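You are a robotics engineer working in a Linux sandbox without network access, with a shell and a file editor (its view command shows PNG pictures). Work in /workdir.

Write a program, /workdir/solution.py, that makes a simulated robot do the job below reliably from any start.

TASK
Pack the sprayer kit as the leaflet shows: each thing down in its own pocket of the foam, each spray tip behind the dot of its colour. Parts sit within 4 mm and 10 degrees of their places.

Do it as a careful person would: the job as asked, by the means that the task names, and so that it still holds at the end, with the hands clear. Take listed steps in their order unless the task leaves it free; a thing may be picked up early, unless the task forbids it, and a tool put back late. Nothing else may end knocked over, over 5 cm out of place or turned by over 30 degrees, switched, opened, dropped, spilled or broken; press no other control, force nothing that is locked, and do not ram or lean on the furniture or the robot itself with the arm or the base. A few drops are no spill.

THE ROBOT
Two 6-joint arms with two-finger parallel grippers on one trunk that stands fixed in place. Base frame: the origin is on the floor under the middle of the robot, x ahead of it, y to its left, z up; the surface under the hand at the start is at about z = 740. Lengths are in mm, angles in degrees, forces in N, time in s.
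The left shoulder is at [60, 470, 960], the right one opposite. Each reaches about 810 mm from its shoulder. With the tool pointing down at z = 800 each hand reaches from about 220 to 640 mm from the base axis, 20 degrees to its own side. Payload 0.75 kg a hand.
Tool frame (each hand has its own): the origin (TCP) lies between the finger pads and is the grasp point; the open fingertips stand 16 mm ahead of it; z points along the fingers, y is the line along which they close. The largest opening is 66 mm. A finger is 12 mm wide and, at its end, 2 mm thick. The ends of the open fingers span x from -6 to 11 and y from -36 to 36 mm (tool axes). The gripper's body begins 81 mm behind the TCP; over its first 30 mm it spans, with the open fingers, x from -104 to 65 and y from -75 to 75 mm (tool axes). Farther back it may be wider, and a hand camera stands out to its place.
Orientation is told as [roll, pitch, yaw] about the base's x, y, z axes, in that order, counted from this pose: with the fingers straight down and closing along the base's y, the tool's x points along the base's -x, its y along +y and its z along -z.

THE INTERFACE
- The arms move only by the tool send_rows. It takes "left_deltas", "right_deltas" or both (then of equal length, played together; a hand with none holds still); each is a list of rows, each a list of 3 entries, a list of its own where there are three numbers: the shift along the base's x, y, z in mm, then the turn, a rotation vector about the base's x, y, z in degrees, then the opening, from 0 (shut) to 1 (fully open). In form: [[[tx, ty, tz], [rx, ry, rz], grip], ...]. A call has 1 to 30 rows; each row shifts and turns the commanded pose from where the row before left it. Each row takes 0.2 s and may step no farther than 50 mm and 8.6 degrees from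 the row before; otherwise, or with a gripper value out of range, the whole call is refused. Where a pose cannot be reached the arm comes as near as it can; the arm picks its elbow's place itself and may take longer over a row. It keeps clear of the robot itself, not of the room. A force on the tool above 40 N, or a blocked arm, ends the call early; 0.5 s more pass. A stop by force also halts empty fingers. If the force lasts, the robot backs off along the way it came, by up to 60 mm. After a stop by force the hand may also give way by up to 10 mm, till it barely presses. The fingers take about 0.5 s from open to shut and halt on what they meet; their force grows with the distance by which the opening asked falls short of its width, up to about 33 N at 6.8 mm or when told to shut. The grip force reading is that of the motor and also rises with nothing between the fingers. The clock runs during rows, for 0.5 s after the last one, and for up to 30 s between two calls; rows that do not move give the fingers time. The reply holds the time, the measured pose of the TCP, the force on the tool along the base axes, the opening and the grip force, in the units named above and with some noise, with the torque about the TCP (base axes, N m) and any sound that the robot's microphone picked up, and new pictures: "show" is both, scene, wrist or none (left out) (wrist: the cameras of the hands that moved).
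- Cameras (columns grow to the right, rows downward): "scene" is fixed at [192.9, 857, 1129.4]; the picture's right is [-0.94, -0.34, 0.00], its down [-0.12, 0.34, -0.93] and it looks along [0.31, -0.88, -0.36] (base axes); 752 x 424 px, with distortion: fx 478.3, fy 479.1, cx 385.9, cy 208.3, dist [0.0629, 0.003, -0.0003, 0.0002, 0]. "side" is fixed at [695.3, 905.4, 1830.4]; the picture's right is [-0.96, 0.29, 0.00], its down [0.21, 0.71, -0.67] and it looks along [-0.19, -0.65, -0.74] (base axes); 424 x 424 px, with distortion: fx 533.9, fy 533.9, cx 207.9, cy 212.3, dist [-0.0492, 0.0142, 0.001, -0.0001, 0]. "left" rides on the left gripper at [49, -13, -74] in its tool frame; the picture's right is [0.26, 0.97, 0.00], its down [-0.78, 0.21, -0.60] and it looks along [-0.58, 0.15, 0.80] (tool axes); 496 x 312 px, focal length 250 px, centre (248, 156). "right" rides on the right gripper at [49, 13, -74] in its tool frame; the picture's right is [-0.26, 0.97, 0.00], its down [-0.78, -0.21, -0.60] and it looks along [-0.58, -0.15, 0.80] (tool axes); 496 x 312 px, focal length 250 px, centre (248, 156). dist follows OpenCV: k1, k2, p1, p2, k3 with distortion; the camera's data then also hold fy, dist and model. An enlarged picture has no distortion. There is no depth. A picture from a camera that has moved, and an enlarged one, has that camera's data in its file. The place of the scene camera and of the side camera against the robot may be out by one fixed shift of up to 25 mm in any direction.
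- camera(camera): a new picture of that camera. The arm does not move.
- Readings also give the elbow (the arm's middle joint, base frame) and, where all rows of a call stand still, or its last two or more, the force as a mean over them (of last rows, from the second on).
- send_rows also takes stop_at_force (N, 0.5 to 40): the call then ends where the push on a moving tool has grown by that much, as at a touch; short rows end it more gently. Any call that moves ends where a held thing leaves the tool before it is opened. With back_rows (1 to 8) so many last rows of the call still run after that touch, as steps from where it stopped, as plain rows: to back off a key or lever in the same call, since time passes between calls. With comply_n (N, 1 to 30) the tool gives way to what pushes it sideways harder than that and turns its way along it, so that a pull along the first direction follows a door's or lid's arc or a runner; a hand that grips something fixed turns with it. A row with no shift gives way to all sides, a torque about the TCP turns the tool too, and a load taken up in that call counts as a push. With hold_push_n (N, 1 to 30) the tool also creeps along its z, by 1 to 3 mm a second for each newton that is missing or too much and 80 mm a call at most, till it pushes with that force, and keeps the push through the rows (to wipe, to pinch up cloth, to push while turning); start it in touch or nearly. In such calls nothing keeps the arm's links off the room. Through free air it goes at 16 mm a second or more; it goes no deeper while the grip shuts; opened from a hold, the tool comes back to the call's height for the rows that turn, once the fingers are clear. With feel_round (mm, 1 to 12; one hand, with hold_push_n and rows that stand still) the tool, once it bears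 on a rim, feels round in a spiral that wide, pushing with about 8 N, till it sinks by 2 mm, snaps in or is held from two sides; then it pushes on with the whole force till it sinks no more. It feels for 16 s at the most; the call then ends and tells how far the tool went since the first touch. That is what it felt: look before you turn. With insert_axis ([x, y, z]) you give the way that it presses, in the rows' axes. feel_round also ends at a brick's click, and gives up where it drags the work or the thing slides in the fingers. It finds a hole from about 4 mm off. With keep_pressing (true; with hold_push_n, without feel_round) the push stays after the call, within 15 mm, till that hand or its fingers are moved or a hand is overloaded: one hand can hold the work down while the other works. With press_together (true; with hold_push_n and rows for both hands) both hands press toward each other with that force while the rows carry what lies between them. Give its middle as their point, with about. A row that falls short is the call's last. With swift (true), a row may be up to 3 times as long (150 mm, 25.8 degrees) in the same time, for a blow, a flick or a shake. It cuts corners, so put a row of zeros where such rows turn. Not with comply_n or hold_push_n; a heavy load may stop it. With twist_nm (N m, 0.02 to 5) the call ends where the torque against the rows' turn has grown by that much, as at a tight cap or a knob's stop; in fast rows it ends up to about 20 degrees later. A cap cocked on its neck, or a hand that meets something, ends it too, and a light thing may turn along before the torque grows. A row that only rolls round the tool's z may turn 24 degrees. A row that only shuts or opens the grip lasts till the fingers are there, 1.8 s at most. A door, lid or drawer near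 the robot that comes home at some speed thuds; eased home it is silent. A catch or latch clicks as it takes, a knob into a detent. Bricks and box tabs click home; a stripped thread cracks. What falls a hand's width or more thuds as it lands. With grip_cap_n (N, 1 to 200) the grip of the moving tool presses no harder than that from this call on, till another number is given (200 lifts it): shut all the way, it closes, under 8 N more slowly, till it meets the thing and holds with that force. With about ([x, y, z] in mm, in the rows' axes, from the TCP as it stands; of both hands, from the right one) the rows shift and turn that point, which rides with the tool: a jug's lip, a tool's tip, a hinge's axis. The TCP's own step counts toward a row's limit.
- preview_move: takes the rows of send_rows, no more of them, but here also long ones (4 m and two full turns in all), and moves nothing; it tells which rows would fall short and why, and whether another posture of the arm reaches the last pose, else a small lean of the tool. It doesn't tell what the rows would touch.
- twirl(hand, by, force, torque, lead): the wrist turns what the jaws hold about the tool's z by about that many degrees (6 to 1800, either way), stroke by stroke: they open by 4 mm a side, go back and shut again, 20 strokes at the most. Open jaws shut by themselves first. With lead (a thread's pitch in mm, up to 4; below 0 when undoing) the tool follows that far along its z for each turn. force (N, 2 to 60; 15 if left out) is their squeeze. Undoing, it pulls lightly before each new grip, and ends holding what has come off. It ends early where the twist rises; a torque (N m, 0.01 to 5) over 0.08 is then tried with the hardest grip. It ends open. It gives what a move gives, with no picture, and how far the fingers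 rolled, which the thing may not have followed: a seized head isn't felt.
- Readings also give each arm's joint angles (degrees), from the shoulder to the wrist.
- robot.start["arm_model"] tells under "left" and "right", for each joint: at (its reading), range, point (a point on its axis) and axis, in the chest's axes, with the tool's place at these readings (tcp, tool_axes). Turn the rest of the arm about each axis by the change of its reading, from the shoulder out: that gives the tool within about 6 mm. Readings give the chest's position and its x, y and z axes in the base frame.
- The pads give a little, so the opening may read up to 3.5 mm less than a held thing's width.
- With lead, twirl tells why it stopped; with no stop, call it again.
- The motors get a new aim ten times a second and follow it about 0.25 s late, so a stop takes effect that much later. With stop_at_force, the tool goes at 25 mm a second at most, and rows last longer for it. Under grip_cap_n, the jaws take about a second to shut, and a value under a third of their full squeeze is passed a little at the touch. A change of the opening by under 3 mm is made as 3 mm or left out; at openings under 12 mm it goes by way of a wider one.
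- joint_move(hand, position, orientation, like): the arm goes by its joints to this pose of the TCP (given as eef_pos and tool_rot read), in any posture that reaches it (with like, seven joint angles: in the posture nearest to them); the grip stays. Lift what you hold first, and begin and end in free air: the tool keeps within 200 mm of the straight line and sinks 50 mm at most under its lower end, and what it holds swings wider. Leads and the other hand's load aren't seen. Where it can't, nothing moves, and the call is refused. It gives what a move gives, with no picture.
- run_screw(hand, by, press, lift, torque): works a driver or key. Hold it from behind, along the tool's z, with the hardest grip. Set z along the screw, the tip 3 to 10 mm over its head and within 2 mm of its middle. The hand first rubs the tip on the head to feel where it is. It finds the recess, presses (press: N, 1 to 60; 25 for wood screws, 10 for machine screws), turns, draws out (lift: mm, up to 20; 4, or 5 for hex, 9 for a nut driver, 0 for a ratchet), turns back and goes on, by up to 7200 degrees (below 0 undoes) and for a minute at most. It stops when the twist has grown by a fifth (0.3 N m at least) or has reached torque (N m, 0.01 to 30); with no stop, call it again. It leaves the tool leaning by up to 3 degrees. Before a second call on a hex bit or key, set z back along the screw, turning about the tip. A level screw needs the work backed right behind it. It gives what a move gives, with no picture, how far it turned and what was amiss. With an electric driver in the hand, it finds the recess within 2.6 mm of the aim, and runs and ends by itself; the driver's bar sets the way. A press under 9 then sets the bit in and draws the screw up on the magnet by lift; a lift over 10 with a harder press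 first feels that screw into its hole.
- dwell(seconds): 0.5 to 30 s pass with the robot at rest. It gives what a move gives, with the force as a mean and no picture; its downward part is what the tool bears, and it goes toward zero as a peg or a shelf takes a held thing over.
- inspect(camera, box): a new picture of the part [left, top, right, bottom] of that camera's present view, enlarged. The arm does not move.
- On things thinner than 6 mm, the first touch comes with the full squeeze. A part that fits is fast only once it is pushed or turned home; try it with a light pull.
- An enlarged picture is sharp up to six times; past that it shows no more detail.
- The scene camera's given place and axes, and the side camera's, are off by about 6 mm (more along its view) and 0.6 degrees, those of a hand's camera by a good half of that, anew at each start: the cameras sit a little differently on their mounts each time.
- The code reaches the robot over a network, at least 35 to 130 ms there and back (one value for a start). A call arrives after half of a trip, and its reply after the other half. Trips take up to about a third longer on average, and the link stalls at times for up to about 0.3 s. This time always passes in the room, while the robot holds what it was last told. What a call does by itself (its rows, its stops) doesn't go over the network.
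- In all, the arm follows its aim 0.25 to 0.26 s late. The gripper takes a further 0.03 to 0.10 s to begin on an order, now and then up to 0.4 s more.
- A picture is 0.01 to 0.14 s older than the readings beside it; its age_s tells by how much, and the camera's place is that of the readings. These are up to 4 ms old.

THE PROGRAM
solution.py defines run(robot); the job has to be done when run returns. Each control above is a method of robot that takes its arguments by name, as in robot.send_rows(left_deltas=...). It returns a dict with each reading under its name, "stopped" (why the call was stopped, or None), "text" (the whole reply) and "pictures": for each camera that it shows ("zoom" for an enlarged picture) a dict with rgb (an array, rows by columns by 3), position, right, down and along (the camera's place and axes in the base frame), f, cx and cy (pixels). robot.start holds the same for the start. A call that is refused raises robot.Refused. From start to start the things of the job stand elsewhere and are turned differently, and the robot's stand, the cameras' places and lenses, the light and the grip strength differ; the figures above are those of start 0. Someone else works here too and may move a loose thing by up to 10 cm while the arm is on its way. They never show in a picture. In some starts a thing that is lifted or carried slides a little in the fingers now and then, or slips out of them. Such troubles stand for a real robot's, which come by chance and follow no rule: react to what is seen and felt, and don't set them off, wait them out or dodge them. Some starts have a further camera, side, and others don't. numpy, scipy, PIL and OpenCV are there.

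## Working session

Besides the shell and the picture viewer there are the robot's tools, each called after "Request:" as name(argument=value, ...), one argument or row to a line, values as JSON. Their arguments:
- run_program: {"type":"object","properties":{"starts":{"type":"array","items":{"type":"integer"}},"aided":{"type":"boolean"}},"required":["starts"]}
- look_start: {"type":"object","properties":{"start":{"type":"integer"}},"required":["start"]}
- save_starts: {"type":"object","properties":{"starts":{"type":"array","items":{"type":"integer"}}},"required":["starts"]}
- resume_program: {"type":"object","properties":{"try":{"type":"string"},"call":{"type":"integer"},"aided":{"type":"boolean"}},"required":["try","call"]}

Start 0 reads:
time_s: 0.0
left_eef_pos: [281.5, 71.8, 1086.1]
left_tool_rot: [0.6, 0.3, -0.1]
left_ft_force: [0.6, -0.2, -0.9]
left_torque: [-0.02, 0.01, 0.0]
left_width: 65.9
left_grasp_force: 0.1
left_joint angles: [60.9, 21.7, 0.0, 55.0, 0.0, 104.0, 60.8]
left_elbow: [141.0, 325.1, 1217.0]
right_eef_pos: [317.3, -157.8, 1037.9]
right_tool_rot: [-0.4, 0.3, 0.1]
right_ft_force: [-0.4, 0.1, -0.6]
right_torque: [0.05, -0.05, 0.01]
right_width: 65.9
right_grasp_force: 0.1
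right_joint angles: [50.5, 9.2, 0.0, 82.6, 0.0, 88.8, 50.4]
right_elbow: [128.0, -388.0, 1247.0]
chest position: [0.1, 0.0, 959.9]
chest axes: [[1.0, 0.0, 0.0], [0.0, 1.0, 0.0], [0.0, 0.0, 1.0]]
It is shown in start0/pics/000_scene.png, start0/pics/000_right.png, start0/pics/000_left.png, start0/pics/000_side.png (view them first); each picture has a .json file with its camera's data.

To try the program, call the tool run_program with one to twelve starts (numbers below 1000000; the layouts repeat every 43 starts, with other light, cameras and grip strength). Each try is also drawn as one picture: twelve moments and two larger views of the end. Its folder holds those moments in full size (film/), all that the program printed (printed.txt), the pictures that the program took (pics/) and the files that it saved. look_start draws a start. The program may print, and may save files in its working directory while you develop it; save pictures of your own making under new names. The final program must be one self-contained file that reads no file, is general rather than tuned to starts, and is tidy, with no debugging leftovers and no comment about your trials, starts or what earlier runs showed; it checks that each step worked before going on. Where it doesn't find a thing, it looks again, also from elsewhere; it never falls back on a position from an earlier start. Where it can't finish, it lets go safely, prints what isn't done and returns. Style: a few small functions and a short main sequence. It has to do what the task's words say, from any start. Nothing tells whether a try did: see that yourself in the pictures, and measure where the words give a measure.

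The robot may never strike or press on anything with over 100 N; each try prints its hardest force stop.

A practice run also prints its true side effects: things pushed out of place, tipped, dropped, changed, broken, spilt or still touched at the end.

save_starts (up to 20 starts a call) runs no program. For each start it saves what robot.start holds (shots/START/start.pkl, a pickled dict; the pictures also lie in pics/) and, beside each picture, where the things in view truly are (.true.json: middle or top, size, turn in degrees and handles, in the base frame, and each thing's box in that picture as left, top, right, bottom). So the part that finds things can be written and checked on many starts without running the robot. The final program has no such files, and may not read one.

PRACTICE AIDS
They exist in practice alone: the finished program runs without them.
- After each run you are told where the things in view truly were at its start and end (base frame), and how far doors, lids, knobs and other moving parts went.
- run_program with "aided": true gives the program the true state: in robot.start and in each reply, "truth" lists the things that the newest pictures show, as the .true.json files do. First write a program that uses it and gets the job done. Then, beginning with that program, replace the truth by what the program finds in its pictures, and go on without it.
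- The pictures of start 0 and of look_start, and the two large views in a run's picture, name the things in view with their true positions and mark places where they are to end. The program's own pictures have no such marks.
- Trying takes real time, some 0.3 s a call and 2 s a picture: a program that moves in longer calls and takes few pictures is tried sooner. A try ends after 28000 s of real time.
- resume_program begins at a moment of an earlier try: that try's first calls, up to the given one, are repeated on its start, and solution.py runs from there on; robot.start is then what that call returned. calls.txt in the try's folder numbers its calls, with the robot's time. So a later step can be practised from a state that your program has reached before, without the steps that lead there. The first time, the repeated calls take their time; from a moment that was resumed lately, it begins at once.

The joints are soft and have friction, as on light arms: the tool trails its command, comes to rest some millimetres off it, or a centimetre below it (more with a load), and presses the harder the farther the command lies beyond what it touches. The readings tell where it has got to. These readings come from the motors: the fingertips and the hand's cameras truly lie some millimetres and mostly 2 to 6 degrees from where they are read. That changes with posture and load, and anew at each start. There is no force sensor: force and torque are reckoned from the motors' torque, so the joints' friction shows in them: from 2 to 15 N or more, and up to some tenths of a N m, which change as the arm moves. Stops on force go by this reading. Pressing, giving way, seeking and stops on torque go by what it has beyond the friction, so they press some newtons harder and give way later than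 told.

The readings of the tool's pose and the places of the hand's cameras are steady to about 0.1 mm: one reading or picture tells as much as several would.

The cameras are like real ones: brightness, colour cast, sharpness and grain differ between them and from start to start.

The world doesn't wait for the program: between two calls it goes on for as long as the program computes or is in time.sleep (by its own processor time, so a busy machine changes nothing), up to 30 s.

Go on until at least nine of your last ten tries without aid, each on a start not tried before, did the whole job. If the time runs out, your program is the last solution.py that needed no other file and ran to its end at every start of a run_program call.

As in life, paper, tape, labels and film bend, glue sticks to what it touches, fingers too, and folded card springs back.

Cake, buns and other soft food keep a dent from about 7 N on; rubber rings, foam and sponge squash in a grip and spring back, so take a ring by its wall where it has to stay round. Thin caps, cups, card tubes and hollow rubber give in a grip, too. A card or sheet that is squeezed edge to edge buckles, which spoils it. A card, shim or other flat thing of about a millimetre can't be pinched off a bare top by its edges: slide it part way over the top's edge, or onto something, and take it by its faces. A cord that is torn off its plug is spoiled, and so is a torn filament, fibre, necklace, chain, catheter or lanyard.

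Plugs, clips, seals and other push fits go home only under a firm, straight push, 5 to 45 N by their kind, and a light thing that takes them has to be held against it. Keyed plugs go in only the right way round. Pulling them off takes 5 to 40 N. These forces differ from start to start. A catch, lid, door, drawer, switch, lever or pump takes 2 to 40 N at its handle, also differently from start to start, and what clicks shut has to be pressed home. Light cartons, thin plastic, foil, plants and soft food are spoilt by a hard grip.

```bash
cd /workdir; ls -laR . | head -50; for f in start0/pics/*.json; do echo $f; cat $f; echo; done; nproc; python -V; pip list 2>/dev/null
```

```text
.:
total 16
drwxr-xr-x  4 agent agent 4096 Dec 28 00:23 .
drwxr-xr-x 22 root  root  4096 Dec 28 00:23 ..
drwxr-xr-x  2 agent agent 4096 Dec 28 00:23 pics
drwxr-xr-x  3 agent agent 4096 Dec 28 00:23 start0

./pics:
total 8
drwxr-xr-x 2 agent agent 4096 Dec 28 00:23 .
drwxr-xr-x 4 agent agent 4096 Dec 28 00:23 ..

./start0:
total 12
drwxr-xr-x 3 agent agent 4096 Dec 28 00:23 .
drwxr-xr-x 4 agent agent 4096 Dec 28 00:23 ..
drwxr-xr-x 2 agent agent 4096 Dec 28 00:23 pics

./start0/pics:
total 1100
drwxr-xr-x 2 agent agent   4096 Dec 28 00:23 .
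drwxr-xr-x 3 agent agent   4096 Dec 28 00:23 ..
-rw-r--r-- 1 agent agent    195 Jan  1  1970 000_left.json
-rw-r--r-- 1 agent agent 225623 Jan  1  1970 000_left.png
-rw-r--r-- 1 agent agent    198 Jan  1  1970 000_right.json
-rw-r--r-- 1 agent agent 249170 Jan  1  1970 000_right.png
-rw-r--r-- 1 agent agent    273 Jan  1  1970 000_scene.json
-rw-r--r-- 1 agent agent 367767 Jan  1  1970 000_scene.png
-rw-r--r-- 1 agent agent    271 Jan  1  1970 000_side.json
-rw-r--r-- 1 agent agent 250069 Jan  1  1970 000_side.png
start0/pics/000_left.json
{"position": [232.7, 58.0, 1160.8], "right": [-0.2541, 0.9671, 0.0123], "down": [0.7794, 0.1972, 0.5946], "along": [0.5726, 0.1607, -0.8039], "f": 249.7, "cx": 248.0, "cy": 156.0, "age_s": 0.046}
start0/pics/000_right.json
{"position": [269.1, -143.7, 1111.9], "right": [0.2542, 0.9671, -0.0073], "down": [0.779, -0.2002, 0.5941], "along": [0.5731, -0.1567, -0.8043], "f": 249.7, "cx": 248.0, "cy": 156.0, "age_s": 0.041}
start0/pics/000_scene.json
{"position": [192.9, 857.0, 1129.4], "right": [-0.9421, -0.3355, 0.0], "down": [-0.1198, 0.3365, -0.934], "along": [0.3133, -0.8799, -0.3572], "f": 478.3, "cx": 385.9, "cy": 208.3, "fy": 479.1, "dist": [0.0629, 0.003, -0.0003, 0.0002, 0], "model": "radial", "age_s": 0.025}
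start0/pics/000_side.json
{"position": [695.3, 905.4, 1830.4], "right": [-0.9576, 0.288, 0.0], "down": [0.2128, 0.7074, -0.674], "along": [-0.1941, -0.6454, -0.7387], "f": 533.9, "cx": 207.9, "cy": 212.3, "fy": 533.9, "dist": [-0.0492, 0.0142, 0.001, -0.0001, 0], "model": "radial", "age_s": 0.04}
2
Python 3.13.15
```

View /workdir/start0/pics/000_scene.png

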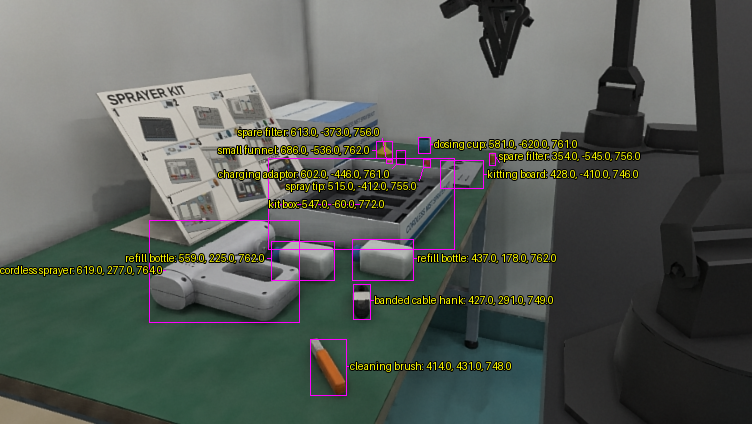

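View /workdir/start0/pics/000_right.png

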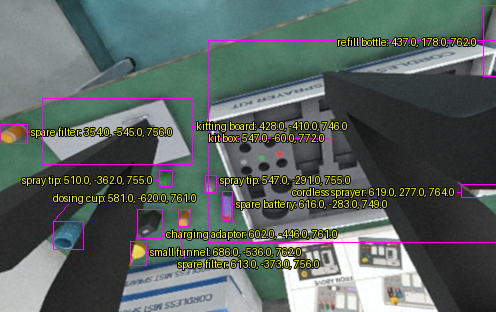

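View /workdir/start0/pics/000_left.png

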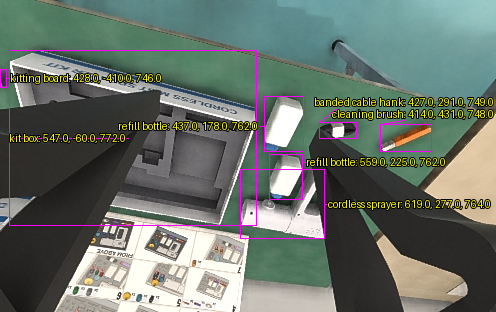

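View /workdir/start0/pics/000_side.png

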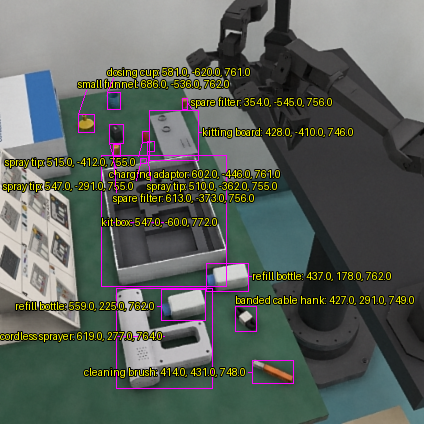

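Request:
save_starts(
  starts=[0,1,2,3,4,5,6,7,8,9,10,11,12,13,14,15,16,17,18,19],
)

```text
shots/0: start.pkl, pics/000_scene.true.json, pics/000_right.true.json, pics/000_left.true.json, pics/000_side.true.json
shots/1: start.pkl, pics/000_scene.true.json, pics/000_right.true.json, pics/000_left.true.json, pics/000_side.true.json
shots/2: start.pkl, pics/000_scene.true.json, pics/000_right.true.json, pics/000_left.true.json, pics/000_side.true.json
shots/3: start.pkl, pics/000_scene.true.json, pics/000_right.true.json, pics/000_left.true.json, pics/000_side.true.json
shots/4: start.pkl, pics/000_scene.true.json, pics/000_right.true.json, pics/000_left.true.json, pics/000_side.true.json
shots/5: start.pkl, pics/000_scene.true.json, pics/000_right.true.json, pics/000_left.true.json, pics/000_side.true.json
shots/6: start.pkl, pics/000_scene.true.json, pics/000_right.true.json, pics/000_left.true.json, pics/000_side.true.json
shots/7: start.pkl, pics/000_scene.true.json, pics/000_right.true.json, pics/000_left.true.json, pics/000_side.true.json
shots/8: start.pkl, pics/000_scene.true.json, pics/000_right.true.json, pics/000_left.true.json, pics/000_side.true.json
shots/9: start.pkl, pics/000_scene.true.json, pics/000_right.true.json, pics/000_left.true.json, pics/000_side.true.json
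shots/10: start.pkl, pics/000_scene.true.json, pics/000_right.true.json, pics/000_left.true.json, pics/000_side.true.json
shots/11: start.pkl, pics/000_scene.true.json, pics/000_right.true.json, pics/000_left.true.json, pics/000_side.true.json
shots/12: start.pkl, pics/000_scene.true.json, pics/000_right.true.json, pics/000_left.true.json, pics/000_side.true.json
shots/13: start.pkl, pics/000_scene.true.json, pics/000_right.true.json, pics/000_left.true.json, pics/000_side.true.json
shots/14: start.pkl, pics/000_scene.true.json, pics/000_right.true.json, pics/000_left.true.json, pics/000_side.true.json
shots/15: start.pkl, pics/000_scene.true.json, pics/000_right.true.json, pics/000_left.true.json, pics/000_side.true.json
shots/16: start.pkl, pics/000_scene.true.json, pics/000_right.true.json, pics/000_left.true.json, pics/000_side.true.json
shots/17: start.pkl, pics/000_scene.true.json, pics/000_right.true.json, pics/000_left.true.json, pics/000_side.true.json
shots/18: start.pkl, pics/000_scene.true.json, pics/000_right.true.json, pics/000_left.true.json, pics/000_side.true.json
shots/19: start.pkl, pics/000_scene.true.json, pics/000_right.true.json, pics/000_left.true.json, pics/000_side.true.json
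```

Request:
look_start(
  start=1,
)

```text
time_s: 0.0
left_eef_pos: [335.0, 115.5, 1037.8]
left_tool_rot: [0.5, 0.3, 0.0]
left_ft_force: [1.2, -0.4, 0.7]
left_torque: [0.01, 0.05, -0.01]
left_width: 66.0
left_grasp_force: 0.0
left_joint angles: [52.2, 18.4, 0.0, 69.4, 0.0, 92.9, 52.1]
left_elbow: [153.0, 351.0, 1226.1]
right_eef_pos: [330.1, -128.7, 1055.5]
right_tool_rot: [-0.6, 0.4, 0.0]
right_ft_force: [-0.6, 0.0, -0.6]
right_torque: [0.02, -0.01, -0.02]
right_width: 66.0
right_grasp_force: 0.2
right_joint angles: [51.7, 15.7, 0.0, 70.0, 0.0, 95.0, 51.6]
right_elbow: [146.0, -360.9, 1233.1]
chest position: [-0.2, 0.0, 960.1]
chest axes: [[1.0, -0.0002, 0.0], [0.0002, 1.0, 0.0], [0.0, 0.0, 1.0]]
pictures: runs/002_start1/pics/000_scene.png, runs/002_start1/pics/000_right.png, runs/002_start1/pics/000_left.png, runs/002_start1/pics/000_side.png
```

```bash
cd /workdir; ls -R shots/0 runs; cat shots/0/pics/000_side.true.json; echo; python -c "
import pickle
d=pickle.load(open('shots/0/start.pkl','rb'))
for k,v in d.items():
    if k=='pictures':
        for c,p in v.items(): print(c,{a:(b.shape if a=='rgb' else b) for a,b in p.items()})
    else: print(k,':',v)
"; python -c "
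import numpy, scipy, cv2, PIL; print(numpy.__version__, scipy.__version__, cv2.__version__, PIL.__version__)"; free -g
```

```text
runs:
002_start1

runs/002_start1:
pics

runs/002_start1/pics:
000_left.json
000_left.png
000_right.json
000_right.png
000_scene.json
000_scene.png
000_side.json
000_side.png

shots/0:
pics
start.pkl

shots/0/pics:
000_left.json
000_left.png
000_left.true.json
000_right.json
000_right.png
000_right.true.json
000_scene.json
000_scene.png
000_scene.true.json
000_side.json
000_side.png
000_side.true.json
{"time_s": 0.0, "things": [{"name": "kit box", "centre": [547.0, -60.0, 772.0], "size": [358.0, 268.0, 64.0], "yaw": -93.0, "tilt": 0, "foot_top_z": [740.0, 804.0], "box": [101, 155, 226, 286]}, {"name": "cordless sprayer", "centre": [619.0, 277.0, 764.0], "size": [222.0, 185.0, 54.0], "yaw": -92.0, "tilt": 3, "foot_top_z": [733.0, 796.0], "box": [116, 288, 212, 388]}, {"name": "refill bottle", "centre": [559.0, 225.0, 762.0], "size": [44.0, 98.0, 44.0], "yaw": -91.0, "tilt": 0, "foot_top_z": [740.0, 784.0], "box": [161, 289, 205, 320]}, {"name": "refill bottle", "centre": [437.0, 178.0, 762.0], "size": [44.0, 98.0, 44.0], "yaw": -94.0, "tilt": 0, "foot_top_z": [740.0, 784.0], "box": [206, 263, 248, 291]}, {"name": "cleaning brush", "centre": [414.0, 431.0, 748.0], "size": [90.0, 12.0, 16.0], "yaw": -43.0, "tilt": 0, "foot_top_z": [740.0, 756.0], "box": [252, 360, 293, 383]}, {"name": "spare battery", "centre": [616.0, -283.0, 749.0], "size": [65.0, 18.0, 18.0], "yaw": -21.0, "tilt": 0, "foot_top_z": [740.0, 758.0]}, {"name": "banded cable hank", "centre": [427.0, 291.0, 749.0], "size": [68.0, 24.0, 18.0], "yaw": 113.0, "tilt": 0, "foot_top_z": [740.0, 758.0], "box": [235, 306, 256, 331]}, {"name": "small funnel", "centre": [686.0, -536.0, 762.0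], "size": [50.0, 50.0, 44.0], "yaw": 39.0, "tilt": 0, "foot_top_z": [740.0, 784.0], "box": [78, 114, 94, 132]}, {"name": "dosing cup", "centre": [581.0, -620.0, 761.0], "size": [37.0, 37.0, 42.0], "yaw": 8.0, "tilt": 0, "foot_top_z": [740.0, 782.0], "box": [107, 92, 120, 109]}, {"name": "charging adaptor", "centre": [602.0, -446.0, 761.0], "size": [26.0, 40.0, 42.0], "yaw": 17.0, "tilt": 0, "foot_top_z": [740.0, 782.0], "box": [109, 124, 123, 143]}, {"name": "spray tip", "centre": [515.0, -412.0, 755.0], "size": [18.0, 18.0, 31.0], "yaw": -61.0, "tilt": 0, "foot_top_z": [740.0, 771.0], "box": [142, 131, 149, 142]}, {"name": "spray tip", "centre": [510.0, -362.0, 755.0], "size": [18.0, 18.0, 31.0], "yaw": -106.0, "tilt": 0, "foot_top_z": [740.0, 771.0], "box": [147, 141, 154, 151]}, {"name": "spray tip", "centre": [547.0, -291.0, 755.0], "size": [18.0, 18.0, 31.0], "yaw": 32.0, "tilt": 0, "foot_top_z": [740.0, 771.0], "box": [140, 158, 146, 163]}, {"name": "spare filter", "centre": [354.0, -545.0, 756.0], "size": [18.0, 18.0, 32.0], "yaw": 91.0, "tilt": 0, "foot_top_z": [740.0, 772.0], "box": [182, 98, 187, 109]}, {"name": "spare filter", "centre": [613.0, -373.0, 756.0], "size": [18.0, 18.0, 32.0], "yaw": -116.0, "tilt": 0, "foot_top_z": [740.0, 772.0], "box": [113, 144, 120, 156]}, {"name": "kitting board", "centre": [428.0, -410.0, 746.0], "size": [220.0, 105.0, 13.0], "yaw": -90.0, "tilt": 0, "foot_top_z": [740.0, 753.0], "box": [149, 110, 198, 160]}]}
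stopped : None
text : time_s: 0.0
left_eef_pos: [281.5, 71.8, 1086.1]
left_tool_rot: [0.6, 0.3, -0.1]
left_ft_force: [0.6, -0.2, -0.9]
left_torque: [-0.02, 0.01, 0.0]
left_width: 65.9
left_grasp_force: 0.1
left_joint angles: [60.9, 21.7, 0.0, 55.0, 0.0, 104.0, 60.8]
left_elbow: [141.0, 325.1, 1217.0]
right_eef_pos: [317.3, -157.8, 1037.9]
right_tool_rot: [-0.4, 0.3, 0.1]
right_ft_force: [-0.4, 0.1, -0.6]
right_torque: [0.05, -0.05, 0.01]
right_width: 65.9
right_grasp_force: 0.1
right_joint angles: [50.5, 9.2, 0.0, 82.6, 0.0, 88.8, 50.4]
right_elbow: [128.0, -388.0, 1247.0]
chest position: [0.1, 0.0, 959.9]
chest axes: [[1.0, 0.0, 0.0], [0.0, 1.0, 0.0], [0.0, 0.0, 1.0]]
time_s : 0.0
left_eef_pos : [281.5, 71.8, 1086.1]
left_tool_rot : [0.6, 0.3, -0.1]
left_ft_force : [0.6, -0.2, -0.9]
left_torque : [-0.02, 0.01, 0.0]
left_width : 65.9
left_grasp_force : 0.1
left_joint angles : [60.9, 21.7, 0.0, 55.0, 0.0, 104.0, 60.8]
left_elbow : [141.0, 325.1, 1217.0]
right_eef_pos : [317.3, -157.8, 1037.9]
right_tool_rot : [-0.4, 0.3, 0.1]
right_ft_force : [-0.4, 0.1, -0.6]
right_torque : [0.05, -0.05, 0.01]
right_width : 65.9
right_grasp_force : 0.1
right_joint angles : [50.5, 9.2, 0.0, 82.6, 0.0, 88.8, 50.4]
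right_elbow : [128.0, -388.0, 1247.0]
chest position : [0.1, 0.0, 959.9]
chest axes : [[1.0, 0.0, 0.0], [0.0, 1.0, 0.0], [0.0, 0.0, 1.0]]
scene {'position': array([ 192.9,  857. , 1129.4]), 'right': array([-0.9421, -0.3355,  0.    ]), 'down': array([-0.1198,  0.3365, -0.934 ]), 'along': array([ 0.3133, -0.8799, -0.3572]), 'f': 478.3, 'cx': 385.9, 'cy': 208.3, 'fy': 479.1, 'dist': array([ 0.0629,  0.003 , -0.0003,  0.0002,  0.    ]), 'model': 'radial', 'age_s': 0.025, 'rgb': (424, 752, 3)}
right {'position': array([ 269.1, -143.7, 1111.9]), 'right': array([ 0.2542,  0.9671, -0.0073]), 'down': array([ 0.779 , -0.2002,  0.5941]), 'along': array([ 0.5731, -0.1567, -0.8043]), 'f': 249.7, 'cx': 248.0, 'cy': 156.0, 'age_s': 0.041, 'rgb': (312, 496, 3)}
left {'position': array([ 232.7,   58. , 1160.8]), 'right': array([-0.2541,  0.9671,  0.0123]), 'down': array([0.7794, 0.1972, 0.5946]), 'along': array([ 0.5726,  0.1607, -0.8039]), 'f': 249.7, 'cx': 248.0, 'cy': 156.0, 'age_s': 0.046, 'rgb': (312, 496, 3)}
side {'position': array([ 695.3,  905.4, 1830.4]), 'right': array([-0.9576,  0.288 ,  0.    ]), 'down': array([ 0.2128,  0.7074, -0.674 ]), 'along': array([-0.1941, -0.6454, -0.7387]), 'f': 533.9, 'cx': 207.9, 'cy': 212.3, 'fy': 533.9, 'dist': array([-0.0492,  0.0142,  0.001 , -0.0001,  0.    ]), 'model': 'radial', 'age_s': 0.04, 'rgb': (424, 424, 3)}
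arm_model : {'left': {'at': [60.91, 21.66, 0.0, 54.98, 0.04, 104.02, 60.79], 'range': [[-175.0, 175.0], [-104.0, 70.0], [0.0, 0.0], [2.0, 178.0], [-175.0, 175.0], [-105.0, 126.0], [-175.0, 175.0]], 'point': [[60.0, 470.0, -48.1], [60.0, 470.0, 0.0], [60.0, 470.0, 0.0], [140.7, 324.9, 256.8], [235.4, 154.8, 303.0], [282.7, 69.8, 326.1], [282.0, 70.8, 221.4]], 'axis': [[0.0, 0.0, -1.0], [0.8739, 0.4862, 0.0], [0.0, 0.0, 0.0], [0.8739, 0.4862, 0.0], [-0.473, 0.8502, -0.2309], [0.874, 0.486, -0.0007], [0.0063, -0.0099, 0.9999]], 'slides': [False, False, False, False, False, False, False], 'tcp': [281.5, 71.8, 126.4], 'tool_axes': [[-1.0, 0.0014, 0.0055], [0.0015, 1.0, 0.0099], [-0.0055, 0.0099, -0.9999]]}, 'right': {'at': [50.53, 9.16, 0.0, 82.57, -0.01, 88.83, 50.38], 'range': [[-175.0, 175.0], [-104.0, 70.0], [0.0, 0.0], [2.0, 178.0], [-175.0, 175.0], [-105.0, 126.0], [-175.0, 175.0]], 'point': [[60.0, -470.0, -48.0], [60.0, -470.0, 0.0], [60.0, -470.0, 0.0], [127.7, -387.8, 286.7], [254.8, -233.4, 280.7], [318.3, -156.3, 277.7], [317.7, -157.0, 172.9]], 'axis': [[0.0, 0.0, 1.0], [-0.772, 0.6356, 0.0], [0.0, 0.0, 0.0], [-0.772, 0.6356, 0.0], [0.6353, 0.7716, -0.0301], [-0.772, 0.6356, -0.0001], [-0.006, -0.0075, -1.0]], 'slides': [False, False, False, False, False, False, False], 'tcp': [317.2, -157.8, 77.9], 'tool_axes': [[-1.0, -0.0019, 0.0053], [-0.0019, 1.0, -0.0075], [-0.0052, -0.0075, -1.0]]}}
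2.3.5 1.16.1 4.12.0 12.3.0
               total        used        free      shared  buff/cache   available
Mem:               3           0           3           0           0           3
Swap:              0           0           0
```

View /workdir/runs/002_start1/pics/000_scene.png

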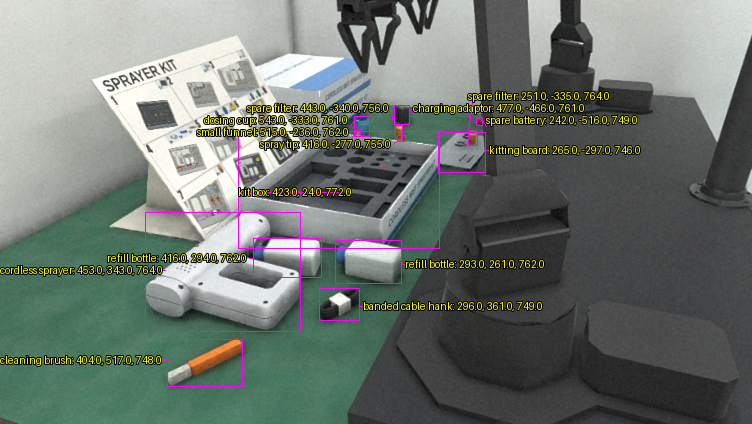

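```bash
cd /workdir; cat > solution.py <<'EOF'
def run(robot):
    r = robot.inspect(camera="scene", box=[90, 60, 330, 260])
    print(r["text"])
    print({k:(v if k!='rgb' else v.shape) for k,v in r["pictures"]["zoom"].items()})
    r = robot.inspect(camera="scene", box=[100, 70, 220, 170])
    r = robot.inspect(camera="scene", box=[180, 70, 300, 170])
    r = robot.inspect(camera="scene", box=[130, 150, 250, 250])
    r = robot.inspect(camera="scene", box=[210, 140, 330, 240])
    r = robot.inspect(camera="left", box=[50, 190, 260, 312])
    print({k:(v if k!='rgb' else v.shape) for k,v in r["pictures"]["zoom"].items()})
    r = robot.inspect(camera="left", box=[0, 40, 260, 230])
    r = robot.inspect(camera="right", box=[0, 80, 260, 280])
    r = robot.inspect(camera="side", box=[90, 80, 260, 290])
    r = robot.inspect(camera="side", box=[100, 250, 300, 400])
    r = robot.inspect(camera="left", box=[0, 0, 496, 312])
    print({k:(v if k!='rgb' else v.shape) for k,v in r["pictures"]["zoom"].items()})
    print(r.keys())
    print(robot.start.get("truth"))
    print([a for a in dir(robot) if not a.startswith('__')])
EOF
python - <<'EOF'
import json,glob,pickle
for s in range(20):
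    T={}
    for f in glob.glob(f'shots/{s}/pics/*.true.json'):
        for t in json.load(open(f))['things']:
            T[(t['name'],tuple(t['centre']))]=t
    d=pickle.load(open(f'shots/{s}/start.pkl','rb'))
    print('---',s, list(d['pictures'].keys()), d['left_eef_pos'], d['right_eef_pos'], d['pictures']['scene']['position'], d['arm_model']['left']['point'][1])
    for k in sorted(T): 
        t=T[k]; print('   ',t['name'],t['centre'],t['size'],t['yaw'],t['tilt'],t['foot_top_z'], {a:b for a,b in t.items() if a not in('name','centre','size','yaw','tilt','foot_top_z','box')})
    if s>5: break
EOF
```

```text
--- 0 ['scene', 'right', 'left', 'side'] [281.5, 71.8, 1086.1] [317.3, -157.8, 1037.9] [ 192.9  857.  1129.4] [60.0, 470.0, 0.0]
    banded cable hank [427.0, 291.0, 749.0] [68.0, 24.0, 18.0] 113.0 0 [740.0, 758.0] {}
    charging adaptor [602.0, -446.0, 761.0] [26.0, 40.0, 42.0] 17.0 0 [740.0, 782.0] {}
    cleaning brush [414.0, 431.0, 748.0] [90.0, 12.0, 16.0] -43.0 0 [740.0, 756.0] {}
    cordless sprayer [619.0, 277.0, 764.0] [222.0, 185.0, 54.0] -92.0 3 [733.0, 796.0] {}
    dosing cup [581.0, -620.0, 761.0] [37.0, 37.0, 42.0] 8.0 0 [740.0, 782.0] {}
    kit box [547.0, -60.0, 772.0] [358.0, 268.0, 64.0] -93.0 0 [740.0, 804.0] {}
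    kitting board [428.0, -410.0, 746.0] [220.0, 105.0, 13.0] -90.0 0 [740.0, 753.0] {}
    refill bottle [437.0, 178.0, 762.0] [44.0, 98.0, 44.0] -94.0 0 [740.0, 784.0] {}
    refill bottle [559.0, 225.0, 762.0] [44.0, 98.0, 44.0] -91.0 0 [740.0, 784.0] {}
    small funnel [686.0, -536.0, 762.0] [50.0, 50.0, 44.0] 39.0 0 [740.0, 784.0] {}
    spare battery [616.0, -283.0, 749.0] [65.0, 18.0, 18.0] -21.0 0 [740.0, 758.0] {}
    spare filter [354.0, -545.0, 756.0] [18.0, 18.0, 32.0] 91.0 0 [740.0, 772.0] {}
    spare filter [613.0, -373.0, 756.0] [18.0, 18.0, 32.0] -116.0 0 [740.0, 772.0] {}
    spray tip [510.0, -362.0, 755.0] [18.0, 18.0, 31.0] -106.0 0 [740.0, 771.0] {}
    spray tip [515.0, -412.0, 755.0] [18.0, 18.0, 31.0] -61.0 0 [740.0, 771.0] {}
    spray tip [547.0, -291.0, 755.0] [18.0, 18.0, 31.0] 32.0 0 [740.0, 771.0] {}
--- 1 ['scene', 'right', 'left', 'side'] [335.0, 115.5, 1037.8] [330.1, -128.7, 1055.5] [  32.7  921.2 1220.3] [60.0, 470.0, 0.0]
    banded cable hank [296.0, 361.0, 749.0] [68.0, 24.0, 18.0] -115.0 0 [740.0, 758.0] {}
    charging adaptor [477.0, -466.0, 761.0] [26.0, 40.0, 42.0] 52.0 0 [740.0, 782.0] {}
    cleaning brush [404.0, 517.0, 748.0] [90.0, 12.0, 16.0] 60.0 0 [740.0, 756.0] {}
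    cordless sprayer [453.0, 343.0, 764.0] [222.0, 185.0, 54.0] -91.0 3 [733.0, 796.0] {}
    dosing cup [543.0, -333.0, 761.0] [37.0, 37.0, 42.0] -27.0 0 [740.0, 782.0] {}
    kit box [423.0, 24.0, 772.0] [358.0, 268.0, 64.0] -90.0 0 [740.0, 804.0] {}
    kitting board [265.0, -297.0, 746.0] [220.0, 105.0, 13.0] -96.0 0 [740.0, 753.0] {}
    refill bottle [293.0, 261.0, 762.0] [44.0, 98.0, 44.0] -90.0 0 [740.0, 784.0] {}
    refill bottle [416.0, 294.0, 762.0] [44.0, 98.0, 44.0] -77.0 0 [740.0, 784.0] {}
    small funnel [515.0, -236.0, 762.0] [50.0, 50.0, 44.0] 162.0 0 [740.0, 784.0] {}
    spare battery [242.0, -516.0, 749.0] [65.0, 18.0, 18.0] -5.0 0 [740.0, 758.0] {}
    spare filter [251.0, -335.0, 764.0] [18.0, 18.0, 32.0] -69.0 0 [748.0, 780.0] {}
    spare filter [443.0, -340.0, 756.0] [18.0, 18.0, 32.0] -77.0 0 [740.0, 772.0] {}
    spray tip [399.0, -231.0, 755.0] [18.0, 18.0, 31.0] -63.0 0 [740.0, 771.0] {}
    spray tip [416.0, -277.0, 755.0] [18.0, 18.0, 31.0] -83.0 0 [740.0, 771.0] {}
    spray tip [442.0, -227.0, 755.0] [18.0, 18.0, 31.0] 86.0 0 [740.0, 771.0] {}
--- 2 ['scene', 'right', 'left', 'side'] [280.7, 74.1, 1069.2] [389.9, -281.9, 1002.9] [ 478.1  820.1 1170.3] [60.0, 470.0, 0.0]
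    banded cable hank [336.0, 386.0, 749.0] [68.0, 24.0, 18.0] -169.0 0 [740.0, 758.0] {}
    charging adaptor [603.0, -189.0, 761.0] [26.0, 40.0, 42.0] -90.0 0 [740.0, 782.0] {}
    cleaning brush [361.0, 293.0, 748.0] [90.0, 12.0, 16.0] 69.0 0 [740.0, 756.0] {}
    cordless sprayer [522.0, 246.0, 764.0] [222.0, 185.0, 54.0] -103.0 3 [733.0, 796.0] {}
    dosing cup [475.0, -674.0, 761.0] [37.0, 37.0, 42.0] 78.0 0 [740.0, 782.0] {}
    kit box [396.0, -131.0, 772.0] [358.0, 268.0, 64.0] -88.0 0 [740.0, 804.0] {}
    kitting board [328.0, -460.0, 746.0] [220.0, 105.0, 13.0] -90.0 0 [740.0, 753.0] {}
    refill bottle [298.0, 127.0, 762.0] [44.0, 98.0, 44.0] 6.0 0 [740.0, 784.0] {}
    refill bottle [398.0, 125.0, 762.0] [44.0, 98.0, 44.0] -76.0 0 [740.0, 784.0] {}
    small funnel [521.0, -382.0, 762.0] [50.0, 50.0, 44.0] -71.0 0 [740.0, 784.0] {}
    spare battery [386.0, -633.0, 749.0] [65.0, 18.0, 18.0] 123.0 0 [740.0, 758.0] {}
    spare filter [517.0, -530.0, 756.0] [18.0, 18.0, 32.0] -30.0 0 [740.0, 772.0] {}
    spare filter [622.0, -380.0, 756.0] [18.0, 18.0, 32.0] 107.0 0 [740.0, 772.0] {}
    spray tip [421.0, -565.0, 755.0] [18.0, 18.0, 31.0] -111.0 0 [740.0, 771.0] {}
    spray tip [422.0, -430.0, 755.0] [18.0, 18.0, 31.0] 89.0 0 [740.0, 771.0] {}
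    spray tip [461.0, -409.0, 755.0] [18.0, 18.0, 31.0] -120.0 0 [740.0, 771.0] {}
--- 3 ['scene', 'right', 'left', 'side'] [347.5, 67.8, 999.2] [335.9, -249.2, 1080.2] [ 366.6  810.1 1300.2] [60.0, 470.0, 0.0]
    banded cable hank [311.0, 227.0, 749.0] [68.0, 24.0, 18.0] -178.0 0 [740.0, 758.0] {}
    charging adaptor [423.0, -475.0, 761.0] [26.0, 40.0, 42.0] 108.0 0 [740.0, 782.0] {}
    cleaning brush [301.0, 354.0, 748.0] [90.0, 12.0, 16.0] -105.0 0 [740.0, 756.0] {}
    cordless sprayer [521.0, 282.0, 764.0] [222.0, 185.0, 54.0] -93.0 3 [733.0, 796.0] {}
    dosing cup [495.0, -404.0, 761.0] [37.0, 37.0, 42.0] -37.0 0 [740.0, 782.0] {}
    kit box [407.0, -79.0, 772.0] [358.0, 268.0, 64.0] -85.0 0 [740.0, 804.0] {}
    kitting board [319.0, -429.0, 746.0] [220.0, 105.0, 13.0] -90.0 0 [740.0, 753.0] {}
    refill bottle [352.0, 170.0, 762.0] [44.0, 98.0, 44.0] -92.0 0 [740.0, 784.0] {}
    refill bottle [414.0, 244.0, 762.0] [44.0, 98.0, 44.0] -92.0 0 [740.0, 784.0] {}
    small funnel [584.0, -537.0, 762.0] [50.0, 50.0, 44.0] -6.0 0 [740.0, 784.0] {}
    spare battery [604.0, -331.0, 749.0] [65.0, 18.0, 18.0] -97.0 0 [740.0, 758.0] {}
    spare filter [245.0, -490.0, 749.0] [18.0, 18.0, 32.0] -91.0 90 [737.0, 760.0] {}
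    spare filter [509.0, -558.0, 756.0] [18.0, 18.0, 32.0] -175.0 0 [740.0, 772.0] {}
    spray tip [414.0, -363.0, 755.0] [18.0, 18.0, 31.0] -117.0 0 [740.0, 771.0] {}
    spray tip [458.0, -313.0, 755.0] [18.0, 18.0, 31.0] 3.0 0 [740.0, 771.0] {}
    spray tip [581.0, -441.0, 755.0] [18.0, 18.0, 31.0] 126.0 0 [740.0, 771.0] {}
--- 4 ['scene', 'right', 'left', 'side'] [386.3, 159.4, 961.8] [359.5, -213.1, 1063.5] [ 229.   824.5 1243.5] [60.0, 470.0, 0.0]
    banded cable hank [351.0, 366.0, 749.0] [68.0, 24.0, 18.0] 95.0 0 [740.0, 758.0] {}
    charging adaptor [484.0, -416.0, 761.0] [26.0, 40.0, 42.0] -11.0 0 [740.0, 782.0] {}
    cleaning brush [455.0, 333.0, 748.0] [90.0, 12.0, 16.0] 89.0 0 [740.0, 756.0] {}
    cordless sprayer [582.0, 291.0, 764.0] [222.0, 185.0, 54.0] -84.0 3 [733.0, 796.0] {}
    dosing cup [612.0, -604.0, 761.0] [37.0, 37.0, 42.0] -30.0 0 [740.0, 782.0] {}
    kit box [487.0, -28.0, 772.0] [358.0, 268.0, 64.0] 2.0 0 [740.0, 804.0] {}
    kitting board [378.0, -410.0, 746.0] [220.0, 105.0, 13.0] -90.0 0 [740.0, 753.0] {}
    refill bottle [365.0, 237.0, 762.0] [44.0, 98.0, 44.0] 49.0 0 [740.0, 784.0] {}
    refill bottle [565.0, 196.0, 762.0] [44.0, 98.0, 44.0] -80.0 0 [740.0, 784.0] {}
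    small funnel [576.0, -369.0, 762.0] [50.0, 50.0, 44.0] -102.0 0 [740.0, 784.0] {}
    spare battery [527.0, -237.0, 749.0] [65.0, 18.0, 18.0] -21.0 0 [740.0, 758.0] {}
    spare filter [296.0, -349.0, 756.0] [18.0, 18.0, 32.0] -156.0 0 [740.0, 772.0] {}
    spare filter [412.0, -511.0, 764.0] [18.0, 18.0, 32.0] -162.0 0 [748.0, 780.0] {}
    spray tip [474.0, -484.0, 755.0] [18.0, 18.0, 31.0] -9.0 0 [740.0, 771.0] {}
    spray tip [611.0, -254.0, 755.0] [18.0, 18.0, 31.0] -114.0 0 [740.0, 771.0] {}
    spray tip [658.0, -512.0, 755.0] [18.0, 18.0, 31.0] 133.0 0 [740.0, 771.0] {}
--- 5 ['scene', 'right', 'left', 'side'] [343.3, 85.7, 1002.8] [304.4, -181.3, 1071.7] [  31.3  819.9 1277.4] [60.0, 470.0, 0.0]
    banded cable hank [247.0, 227.0, 749.0] [68.0, 24.0, 18.0] -86.0 0 [740.0, 758.0] {}
    charging adaptor [524.0, -337.0, 761.0] [26.0, 40.0, 42.0] -146.0 0 [740.0, 782.0] {}
    cleaning brush [399.0, 402.0, 748.0] [90.0, 12.0, 16.0] 39.0 0 [740.0, 756.0] {}
    cordless sprayer [568.0, 275.0, 764.0] [222.0, 185.0, 54.0] -90.0 3 [733.0, 796.0] {}
    dosing cup [596.0, -416.0, 761.0] [37.0, 37.0, 42.0] -18.0 0 [740.0, 782.0] {}
    kit box [483.0, -81.0, 772.0] [358.0, 268.0, 64.0] -89.0 0 [740.0, 804.0] {}
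    kitting board [340.0, -453.0, 746.0] [220.0, 105.0, 13.0] -105.0 0 [740.0, 753.0] {}
    refill bottle [337.0, 233.0, 762.0] [44.0, 98.0, 44.0] 117.0 0 [740.0, 784.0] {}
    refill bottle [461.0, 181.0, 762.0] [44.0, 98.0, 44.0] -119.0 0 [740.0, 784.0] {}
    small funnel [605.0, -332.0, 762.0] [50.0, 50.0, 44.0] -165.0 0 [740.0, 784.0] {}
    spare battery [330.0, -456.0, 757.0] [65.0, 18.0, 18.0] 50.0 0 [748.0, 766.0] {}
    spare filter [296.0, -209.0, 756.0] [18.0, 18.0, 32.0] 63.0 0 [740.0, 772.0] {}
    spare filter [520.0, -512.0, 756.0] [18.0, 18.0, 32.0] 20.0 0 [740.0, 772.0] {}
    spray tip [307.0, -292.0, 755.0] [18.0, 18.0, 31.0] -63.0 0 [740.0, 771.0] {}
    spray tip [504.0, -400.0, 755.0] [18.0, 18.0, 31.0] -139.0 0 [740.0, 771.0] {}
    spray tip [579.0, -524.0, 755.0] [18.0, 18.0, 31.0] -102.0 0 [740.0, 771.0] {}
--- 6 ['scene', 'right', 'left', 'side'] [326.8, 137.2, 1039.6] [319.4, -152.8, 1017.5] [ 238.9  889.3 1189.4] [60.0, 470.0, 0.0]
    banded cable hank [384.0, 382.0, 749.0] [68.0, 24.0, 18.0] -130.0 0 [740.0, 758.0] {}
    charging adaptor [569.0, -471.0, 761.0] [26.0, 40.0, 42.0] 53.0 0 [740.0, 782.0] {}
    cleaning brush [310.0, 401.0, 748.0] [90.0, 12.0, 16.0] -94.0 0 [740.0, 756.0] {}
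    cordless sprayer [567.0, 352.0, 764.0] [222.0, 185.0, 54.0] -92.0 3 [733.0, 796.0] {}
    dosing cup [565.0, -294.0, 761.0] [37.0, 37.0, 42.0] 33.0 0 [740.0, 782.0] {}
    kit box [454.0, 9.0, 772.0] [358.0, 268.0, 64.0] -87.0 0 [740.0, 804.0] {}
    kitting board [391.0, -317.0, 746.0] [220.0, 105.0, 13.0] -81.0 0 [740.0, 753.0] {}
    refill bottle [350.0, 261.0, 762.0] [44.0, 98.0, 44.0] -90.0 0 [740.0, 784.0] {}
    refill bottle [521.0, 291.0, 762.0] [44.0, 98.0, 44.0] -87.0 0 [740.0, 784.0] {}
    small funnel [655.0, -248.0, 762.0] [50.0, 50.0, 44.0] -60.0 0 [740.0, 784.0] {}
    spare battery [451.0, -378.0, 757.0] [65.0, 18.0, 18.0] -87.0 0 [748.0, 766.0] {}
    spare filter [293.0, -204.0, 756.0] [18.0, 18.0, 32.0] 76.0 0 [740.0, 772.0] {}
    spare filter [314.0, -311.0, 749.0] [18.0, 18.0, 32.0] 97.0 90 [737.0, 762.0] {}
    spray tip [487.0, -311.0, 755.0] [18.0, 18.0, 31.0] -35.0 0 [740.0, 771.0] {}
    spray tip [536.0, -367.0, 755.0] [18.0, 18.0, 31.0] -60.0 0 [740.0, 771.0] {}
    spray tip [545.0, -227.0, 755.0] [18.0, 18.0, 31.0] -86.0 0 [740.0, 771.0] {}
```

Request:
run_program(
  starts=[0],
  aided=true,
)

```text
start 0: the program ran to its end; ended at 1 s after 11 calls; force stops 0; side effects: none; picture: runs/003_start0/film.png
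truly, at the start (base frame, mm): kit box middle [547.0, -60.0, 772.0], turned -93.0 degrees; cordless sprayer middle [619.0, 277.0, 764.0], turned -92.0 degrees; refill bottle middle [559.0, 225.0, 762.0], turned -91.0 degrees; refill bottle middle [437.0, 178.0, 762.0], turned -94.0 degrees; cleaning brush middle [414.0, 431.0, 748.0], turned -43.0 degrees; spare battery middle [616.0, -283.0, 749.0], turned -21.0 degrees; banded cable hank middle [427.0, 291.0, 749.0], turned 113.0 degrees; small funnel middle [686.0, -536.0, 762.0], turned 39.0 degrees; dosing cup middle [581.0, -620.0, 761.0], turned 8.0 degrees; charging adaptor middle [602.0, -446.0, 761.0], turned 17.0 degrees; spray tip middle [515.0, -412.0, 755.0], turned -61.0 degrees; spray tip middle [510.0, -362.0, 755.0], turned -106.0 degrees; spray tip middle [547.0, -291.0, 755.0], turned 32.0 degrees; spare filter middle [354.0, -545.0, 756.0], turned 91.0 degrees; spare filter middle [613.0, -373.0, 756.0], turned -116.0 degrees; kitting board middle [428.0, -410.0, 746.0], turned -90.0 degrees
truly, at the end (base frame, mm): kit box middle [547.0, -60.0, 772.0], turned -93.0 degrees; cordless sprayer middle [619.0, 277.0, 764.0], turned -92.0 degrees; refill bottle middle [559.0, 225.0, 762.0], turned -91.0 degrees; refill bottle middle [437.0, 178.0, 762.0], turned -94.0 degrees; cleaning brush middle [414.0, 431.0, 748.0], turned -43.0 degrees; spare battery middle [616.0, -283.0, 749.0], turned -21.0 degrees; banded cable hank middle [427.0, 291.0, 749.0], turned 113.0 degrees; small funnel middle [686.0, -536.0, 762.0], turned 39.0 degrees; dosing cup middle [581.0, -620.0, 761.0], turned 8.0 degrees; charging adaptor middle [602.0, -446.0, 761.0], turned 17.0 degrees; spray tip middle [515.0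, -412.0, 755.0], turned -61.0 degrees; spray tip middle [510.0, -362.0, 755.0], turned -106.0 degrees; spray tip middle [547.0, -291.0, 755.0], turned 32.0 degrees; spare filter middle [354.0, -545.0, 756.0], turned 91.0 degrees; spare filter middle [613.0, -373.0, 756.0], turned -116.0 degrees; kitting board middle [428.0, -410.0, 746.0], turned -90.0 degrees
: 249.7, 'cx': 248.0, 'cy': 156.0, 'age_s': 0.027, 'rgb': (312, 496, 3)}
dict_keys(['stopped', 'text', '1.00 times; it has an f, cx and cy of its own', 'truth', 'pictures'])
[{'name': 'kit box', 'centre': [547.0, -60.0, 772.0], 'size': [358.0, 268.0, 64.0], 'yaw': -93.0, 'tilt': 0, 'foot_top_z': [740.0, 804.0]}, {'name': 'cordless sprayer', 'centre': [619.0, 277.0, 764.0], 'size': [222.0, 185.0, 54.0], 'yaw': -92.0, 'tilt': 3, 'foot_top_z': [733.0, 796.0]}, {'name': 'refill bottle', 'centre': [559.0, 225.0, 762.0], 'size': [44.0, 98.0, 44.0], 'yaw': -91.0, 'tilt': 0, 'foot_top_z': [740.0, 784.0]}, {'name': 'refill bottle', 'centre': [437.0, 178.0, 762.0], 'size': [44.0, 98.0, 44.0], 'yaw': -94.0, 'tilt': 0, 'foot_top_z': [740.0, 784.0]}, {'name': 'cleaning brush', 'centre': [414.0, 431.0, 748.0], 'size': [90.0, 12.0, 16.0], 'yaw': -43.0, 'tilt': 0, 'foot_top_z': [740.0, 756.0]}, {'name': 'spare battery', 'centre': [616.0, -283.0, 749.0], 'size': [65.0, 18.0, 18.0], 'yaw': -21.0, 'tilt': 0, 'foot_top_z': [740.0, 758.0]}, {'name': 'banded cable hank', 'centre': [427.0, 291.0, 749.0], 'size': [68.0, 24.0, 18.0], 'yaw': 113.0, 'tilt': 0, 'foot_top_z': [740.0, 758.0]}, {'name': 'small funnel', 'centre': [686.0, -536.0, 762.0], 'size': [50.0, 50.0, 44.0], 'yaw': 39.0, 'tilt': 0, 'foot_top_z': [740.0, 784.0]}, {'name': 'dosing cup', 'centre': [581.0, -620.0, 761.0], 'size': [37.0, 37.0, 42.0], 'yaw': 8.0, 'tilt': 0, 'foot_top_z':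 [740.0, 782.0]}, {'name': 'charging adaptor', 'centre': [602.0, -446.0, 761.0], 'size': [26.0, 40.0, 42.0], 'yaw': 17.0, 'tilt': 0, 'foot_top_z': [740.0, 782.0]}, {'name': 'spray tip', 'centre': [515.0, -412.0, 755.0], 'size': [18.0, 18.0, 31.0], 'yaw': -61.0, 'tilt': 0, 'foot_top_z': [740.0, 771.0]}, {'name': 'spray tip', 'centre': [510.0, -362.0, 755.0], 'size': [18.0, 18.0, 31.0], 'yaw': -106.0, 'tilt': 0, 'foot_top_z': [740.0, 771.0]}, {'name': 'spray tip', 'centre': [547.0, -291.0, 755.0], 'size': [18.0, 18.0, 31.0], 'yaw': 32.0, 'tilt': 0, 'foot_top_z': [740.0, 771.0]}, {'name': 'spare filter', 'centre': [354.0, -545.0, 756.0], 'size': [18.0, 18.0, 32.0], 'yaw': 91.0, 'tilt': 0, 'foot_top_z': [740.0, 772.0]}, {'name': 'spare filter', 'centre': [613.0, -373.0, 756.0], 'size': [18.0, 18.0, 32.0], 'yaw': -116.0, 'tilt': 0, 'foot_top_z': [740.0, 772.0]}, {'name': 'kitting board', 'centre': [428.0, -410.0, 746.0], 'size': [220.0, 105.0, 13.0], 'yaw': -90.0, 'tilt': 0, 'foot_top_z': [740.0, 753.0]}]
['Refused', '_answer', '_n', 'start']
```

```bash
cd /workdir; ls -R runs/003_start0; head -c 1500 runs/003_start0/printed.txt; cat runs/003_start0/calls.txt
```

```text
runs/003_start0:
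calls.txt
film
film.png
pics
printed.txt
solution.py

runs/003_start0/film:
00_0s.png
01_0s.png
02_0s.png
03_0s.png
04_0s.png
05_0s.png
06_1s.png
07_1s.png
08_1s.png
09_1s.png
10_1s.png
11_1s.png

runs/003_start0/pics:
000_left.json
000_left.png
000_right.json
000_right.png
000_scene.json
000_scene.png
000_side.json
000_side.png
001_zoom.json
001_zoom.png
002_zoom.json
002_zoom.png
003_zoom.json
003_zoom.png
004_zoom.json
004_zoom.png
005_zoom.json
005_zoom.png
006_zoom.json
006_zoom.png
007_zoom.json
007_zoom.png
008_zoom.json
008_zoom.png
009_zoom.json
009_zoom.png
010_zoom.json
010_zoom.png
011_zoom.json
011_zoom.png
2.12 times; it has an f, cx and cy of its own
{'position': array([ 192.9,  857. , 1129.4]), 'right': array([-0.9421, -0.3355,  0.    ]), 'down': array([-0.1198,  0.3365, -0.934 ]), 'along': array([ 0.3133, -0.8799, -0.3572]), 'f': 1013.5, 'cx': 741.0, 'cy': 311.4, 'age_s': 0.038, 'rgb': (421, 752, 3)}
{'position': array([ 232.4,   57.6, 1160.9]), 'right': array([-0.2537,  0.9672,  0.0098]), 'down': array([0.7799, 0.1985, 0.5936]), 'along': array([ 0.5722,  0.1583, -0.8047]), 'f': 589.9, 'cx': 467.7, 'cy': -56.5, 'age_s': 0.041, 'rgb': (312, 496, 3)}
{'position': array([ 232.4,   57.7, 1160.9]), 'right': array([-0.2538,  0.9672,  0.0099]), 'down': array([0.7799, 0.1984, 0.5935]), 'along': array([ 0.5721,  0.1584, -0.8047]), 'f': 249.7, 'cx': 248.0, 'cy': 156.0, 'age_s': 0.027, 'rgb': (312, 496, 3)}
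dict_keys(['stopped', 'text', '1.00 times; it has an f, cx and cy of its own', 'truth', 'pictures'])
[{'name': 'kit box', 'centre': [547.0, -60.0, 772.0], 'size': [358.0, 268.0, 64.0], 'yaw': -93.0, 'tilt': 0, 'foot_top_z': [740.0, 804.0]}, {'name': 'cordless sprayer', 'centre': [619.0, 277.0, 764.0], 'size': [222.0, 185.0, 54.0], 'yaw': -92.0, 'tilt': 3, 'foot_top_z': [733.0, 796.0]}, {'name': 'refill bottle', 'centre': [559.0, 225.0, 762.0], 'size': [44.0, 98.0, 44.0], 'yaw': -91.0, 'tilt': 0, 'foot_top_z': [740.0, 784.0]}, {'name': 'refill bottle', 'centre': [437.0, 178.0, 762.0], 'size': [44.0, 98.0, 44.0], 'yaw': -94.0, 'tilt': 0, 'foot_top_z': [740.0, 784.0]}, {'name': 'cleani1 0.1 s inspect
2 0.2 s inspect
3 0.2 s inspect
4 0.3 s inspect
5 0.6 s inspect
6 0.6 s inspect
7 0.7 s inspect
8 0.8 s inspect
9 0.9 s inspect
10 0.9 s inspect
11 1.1 s inspect
```

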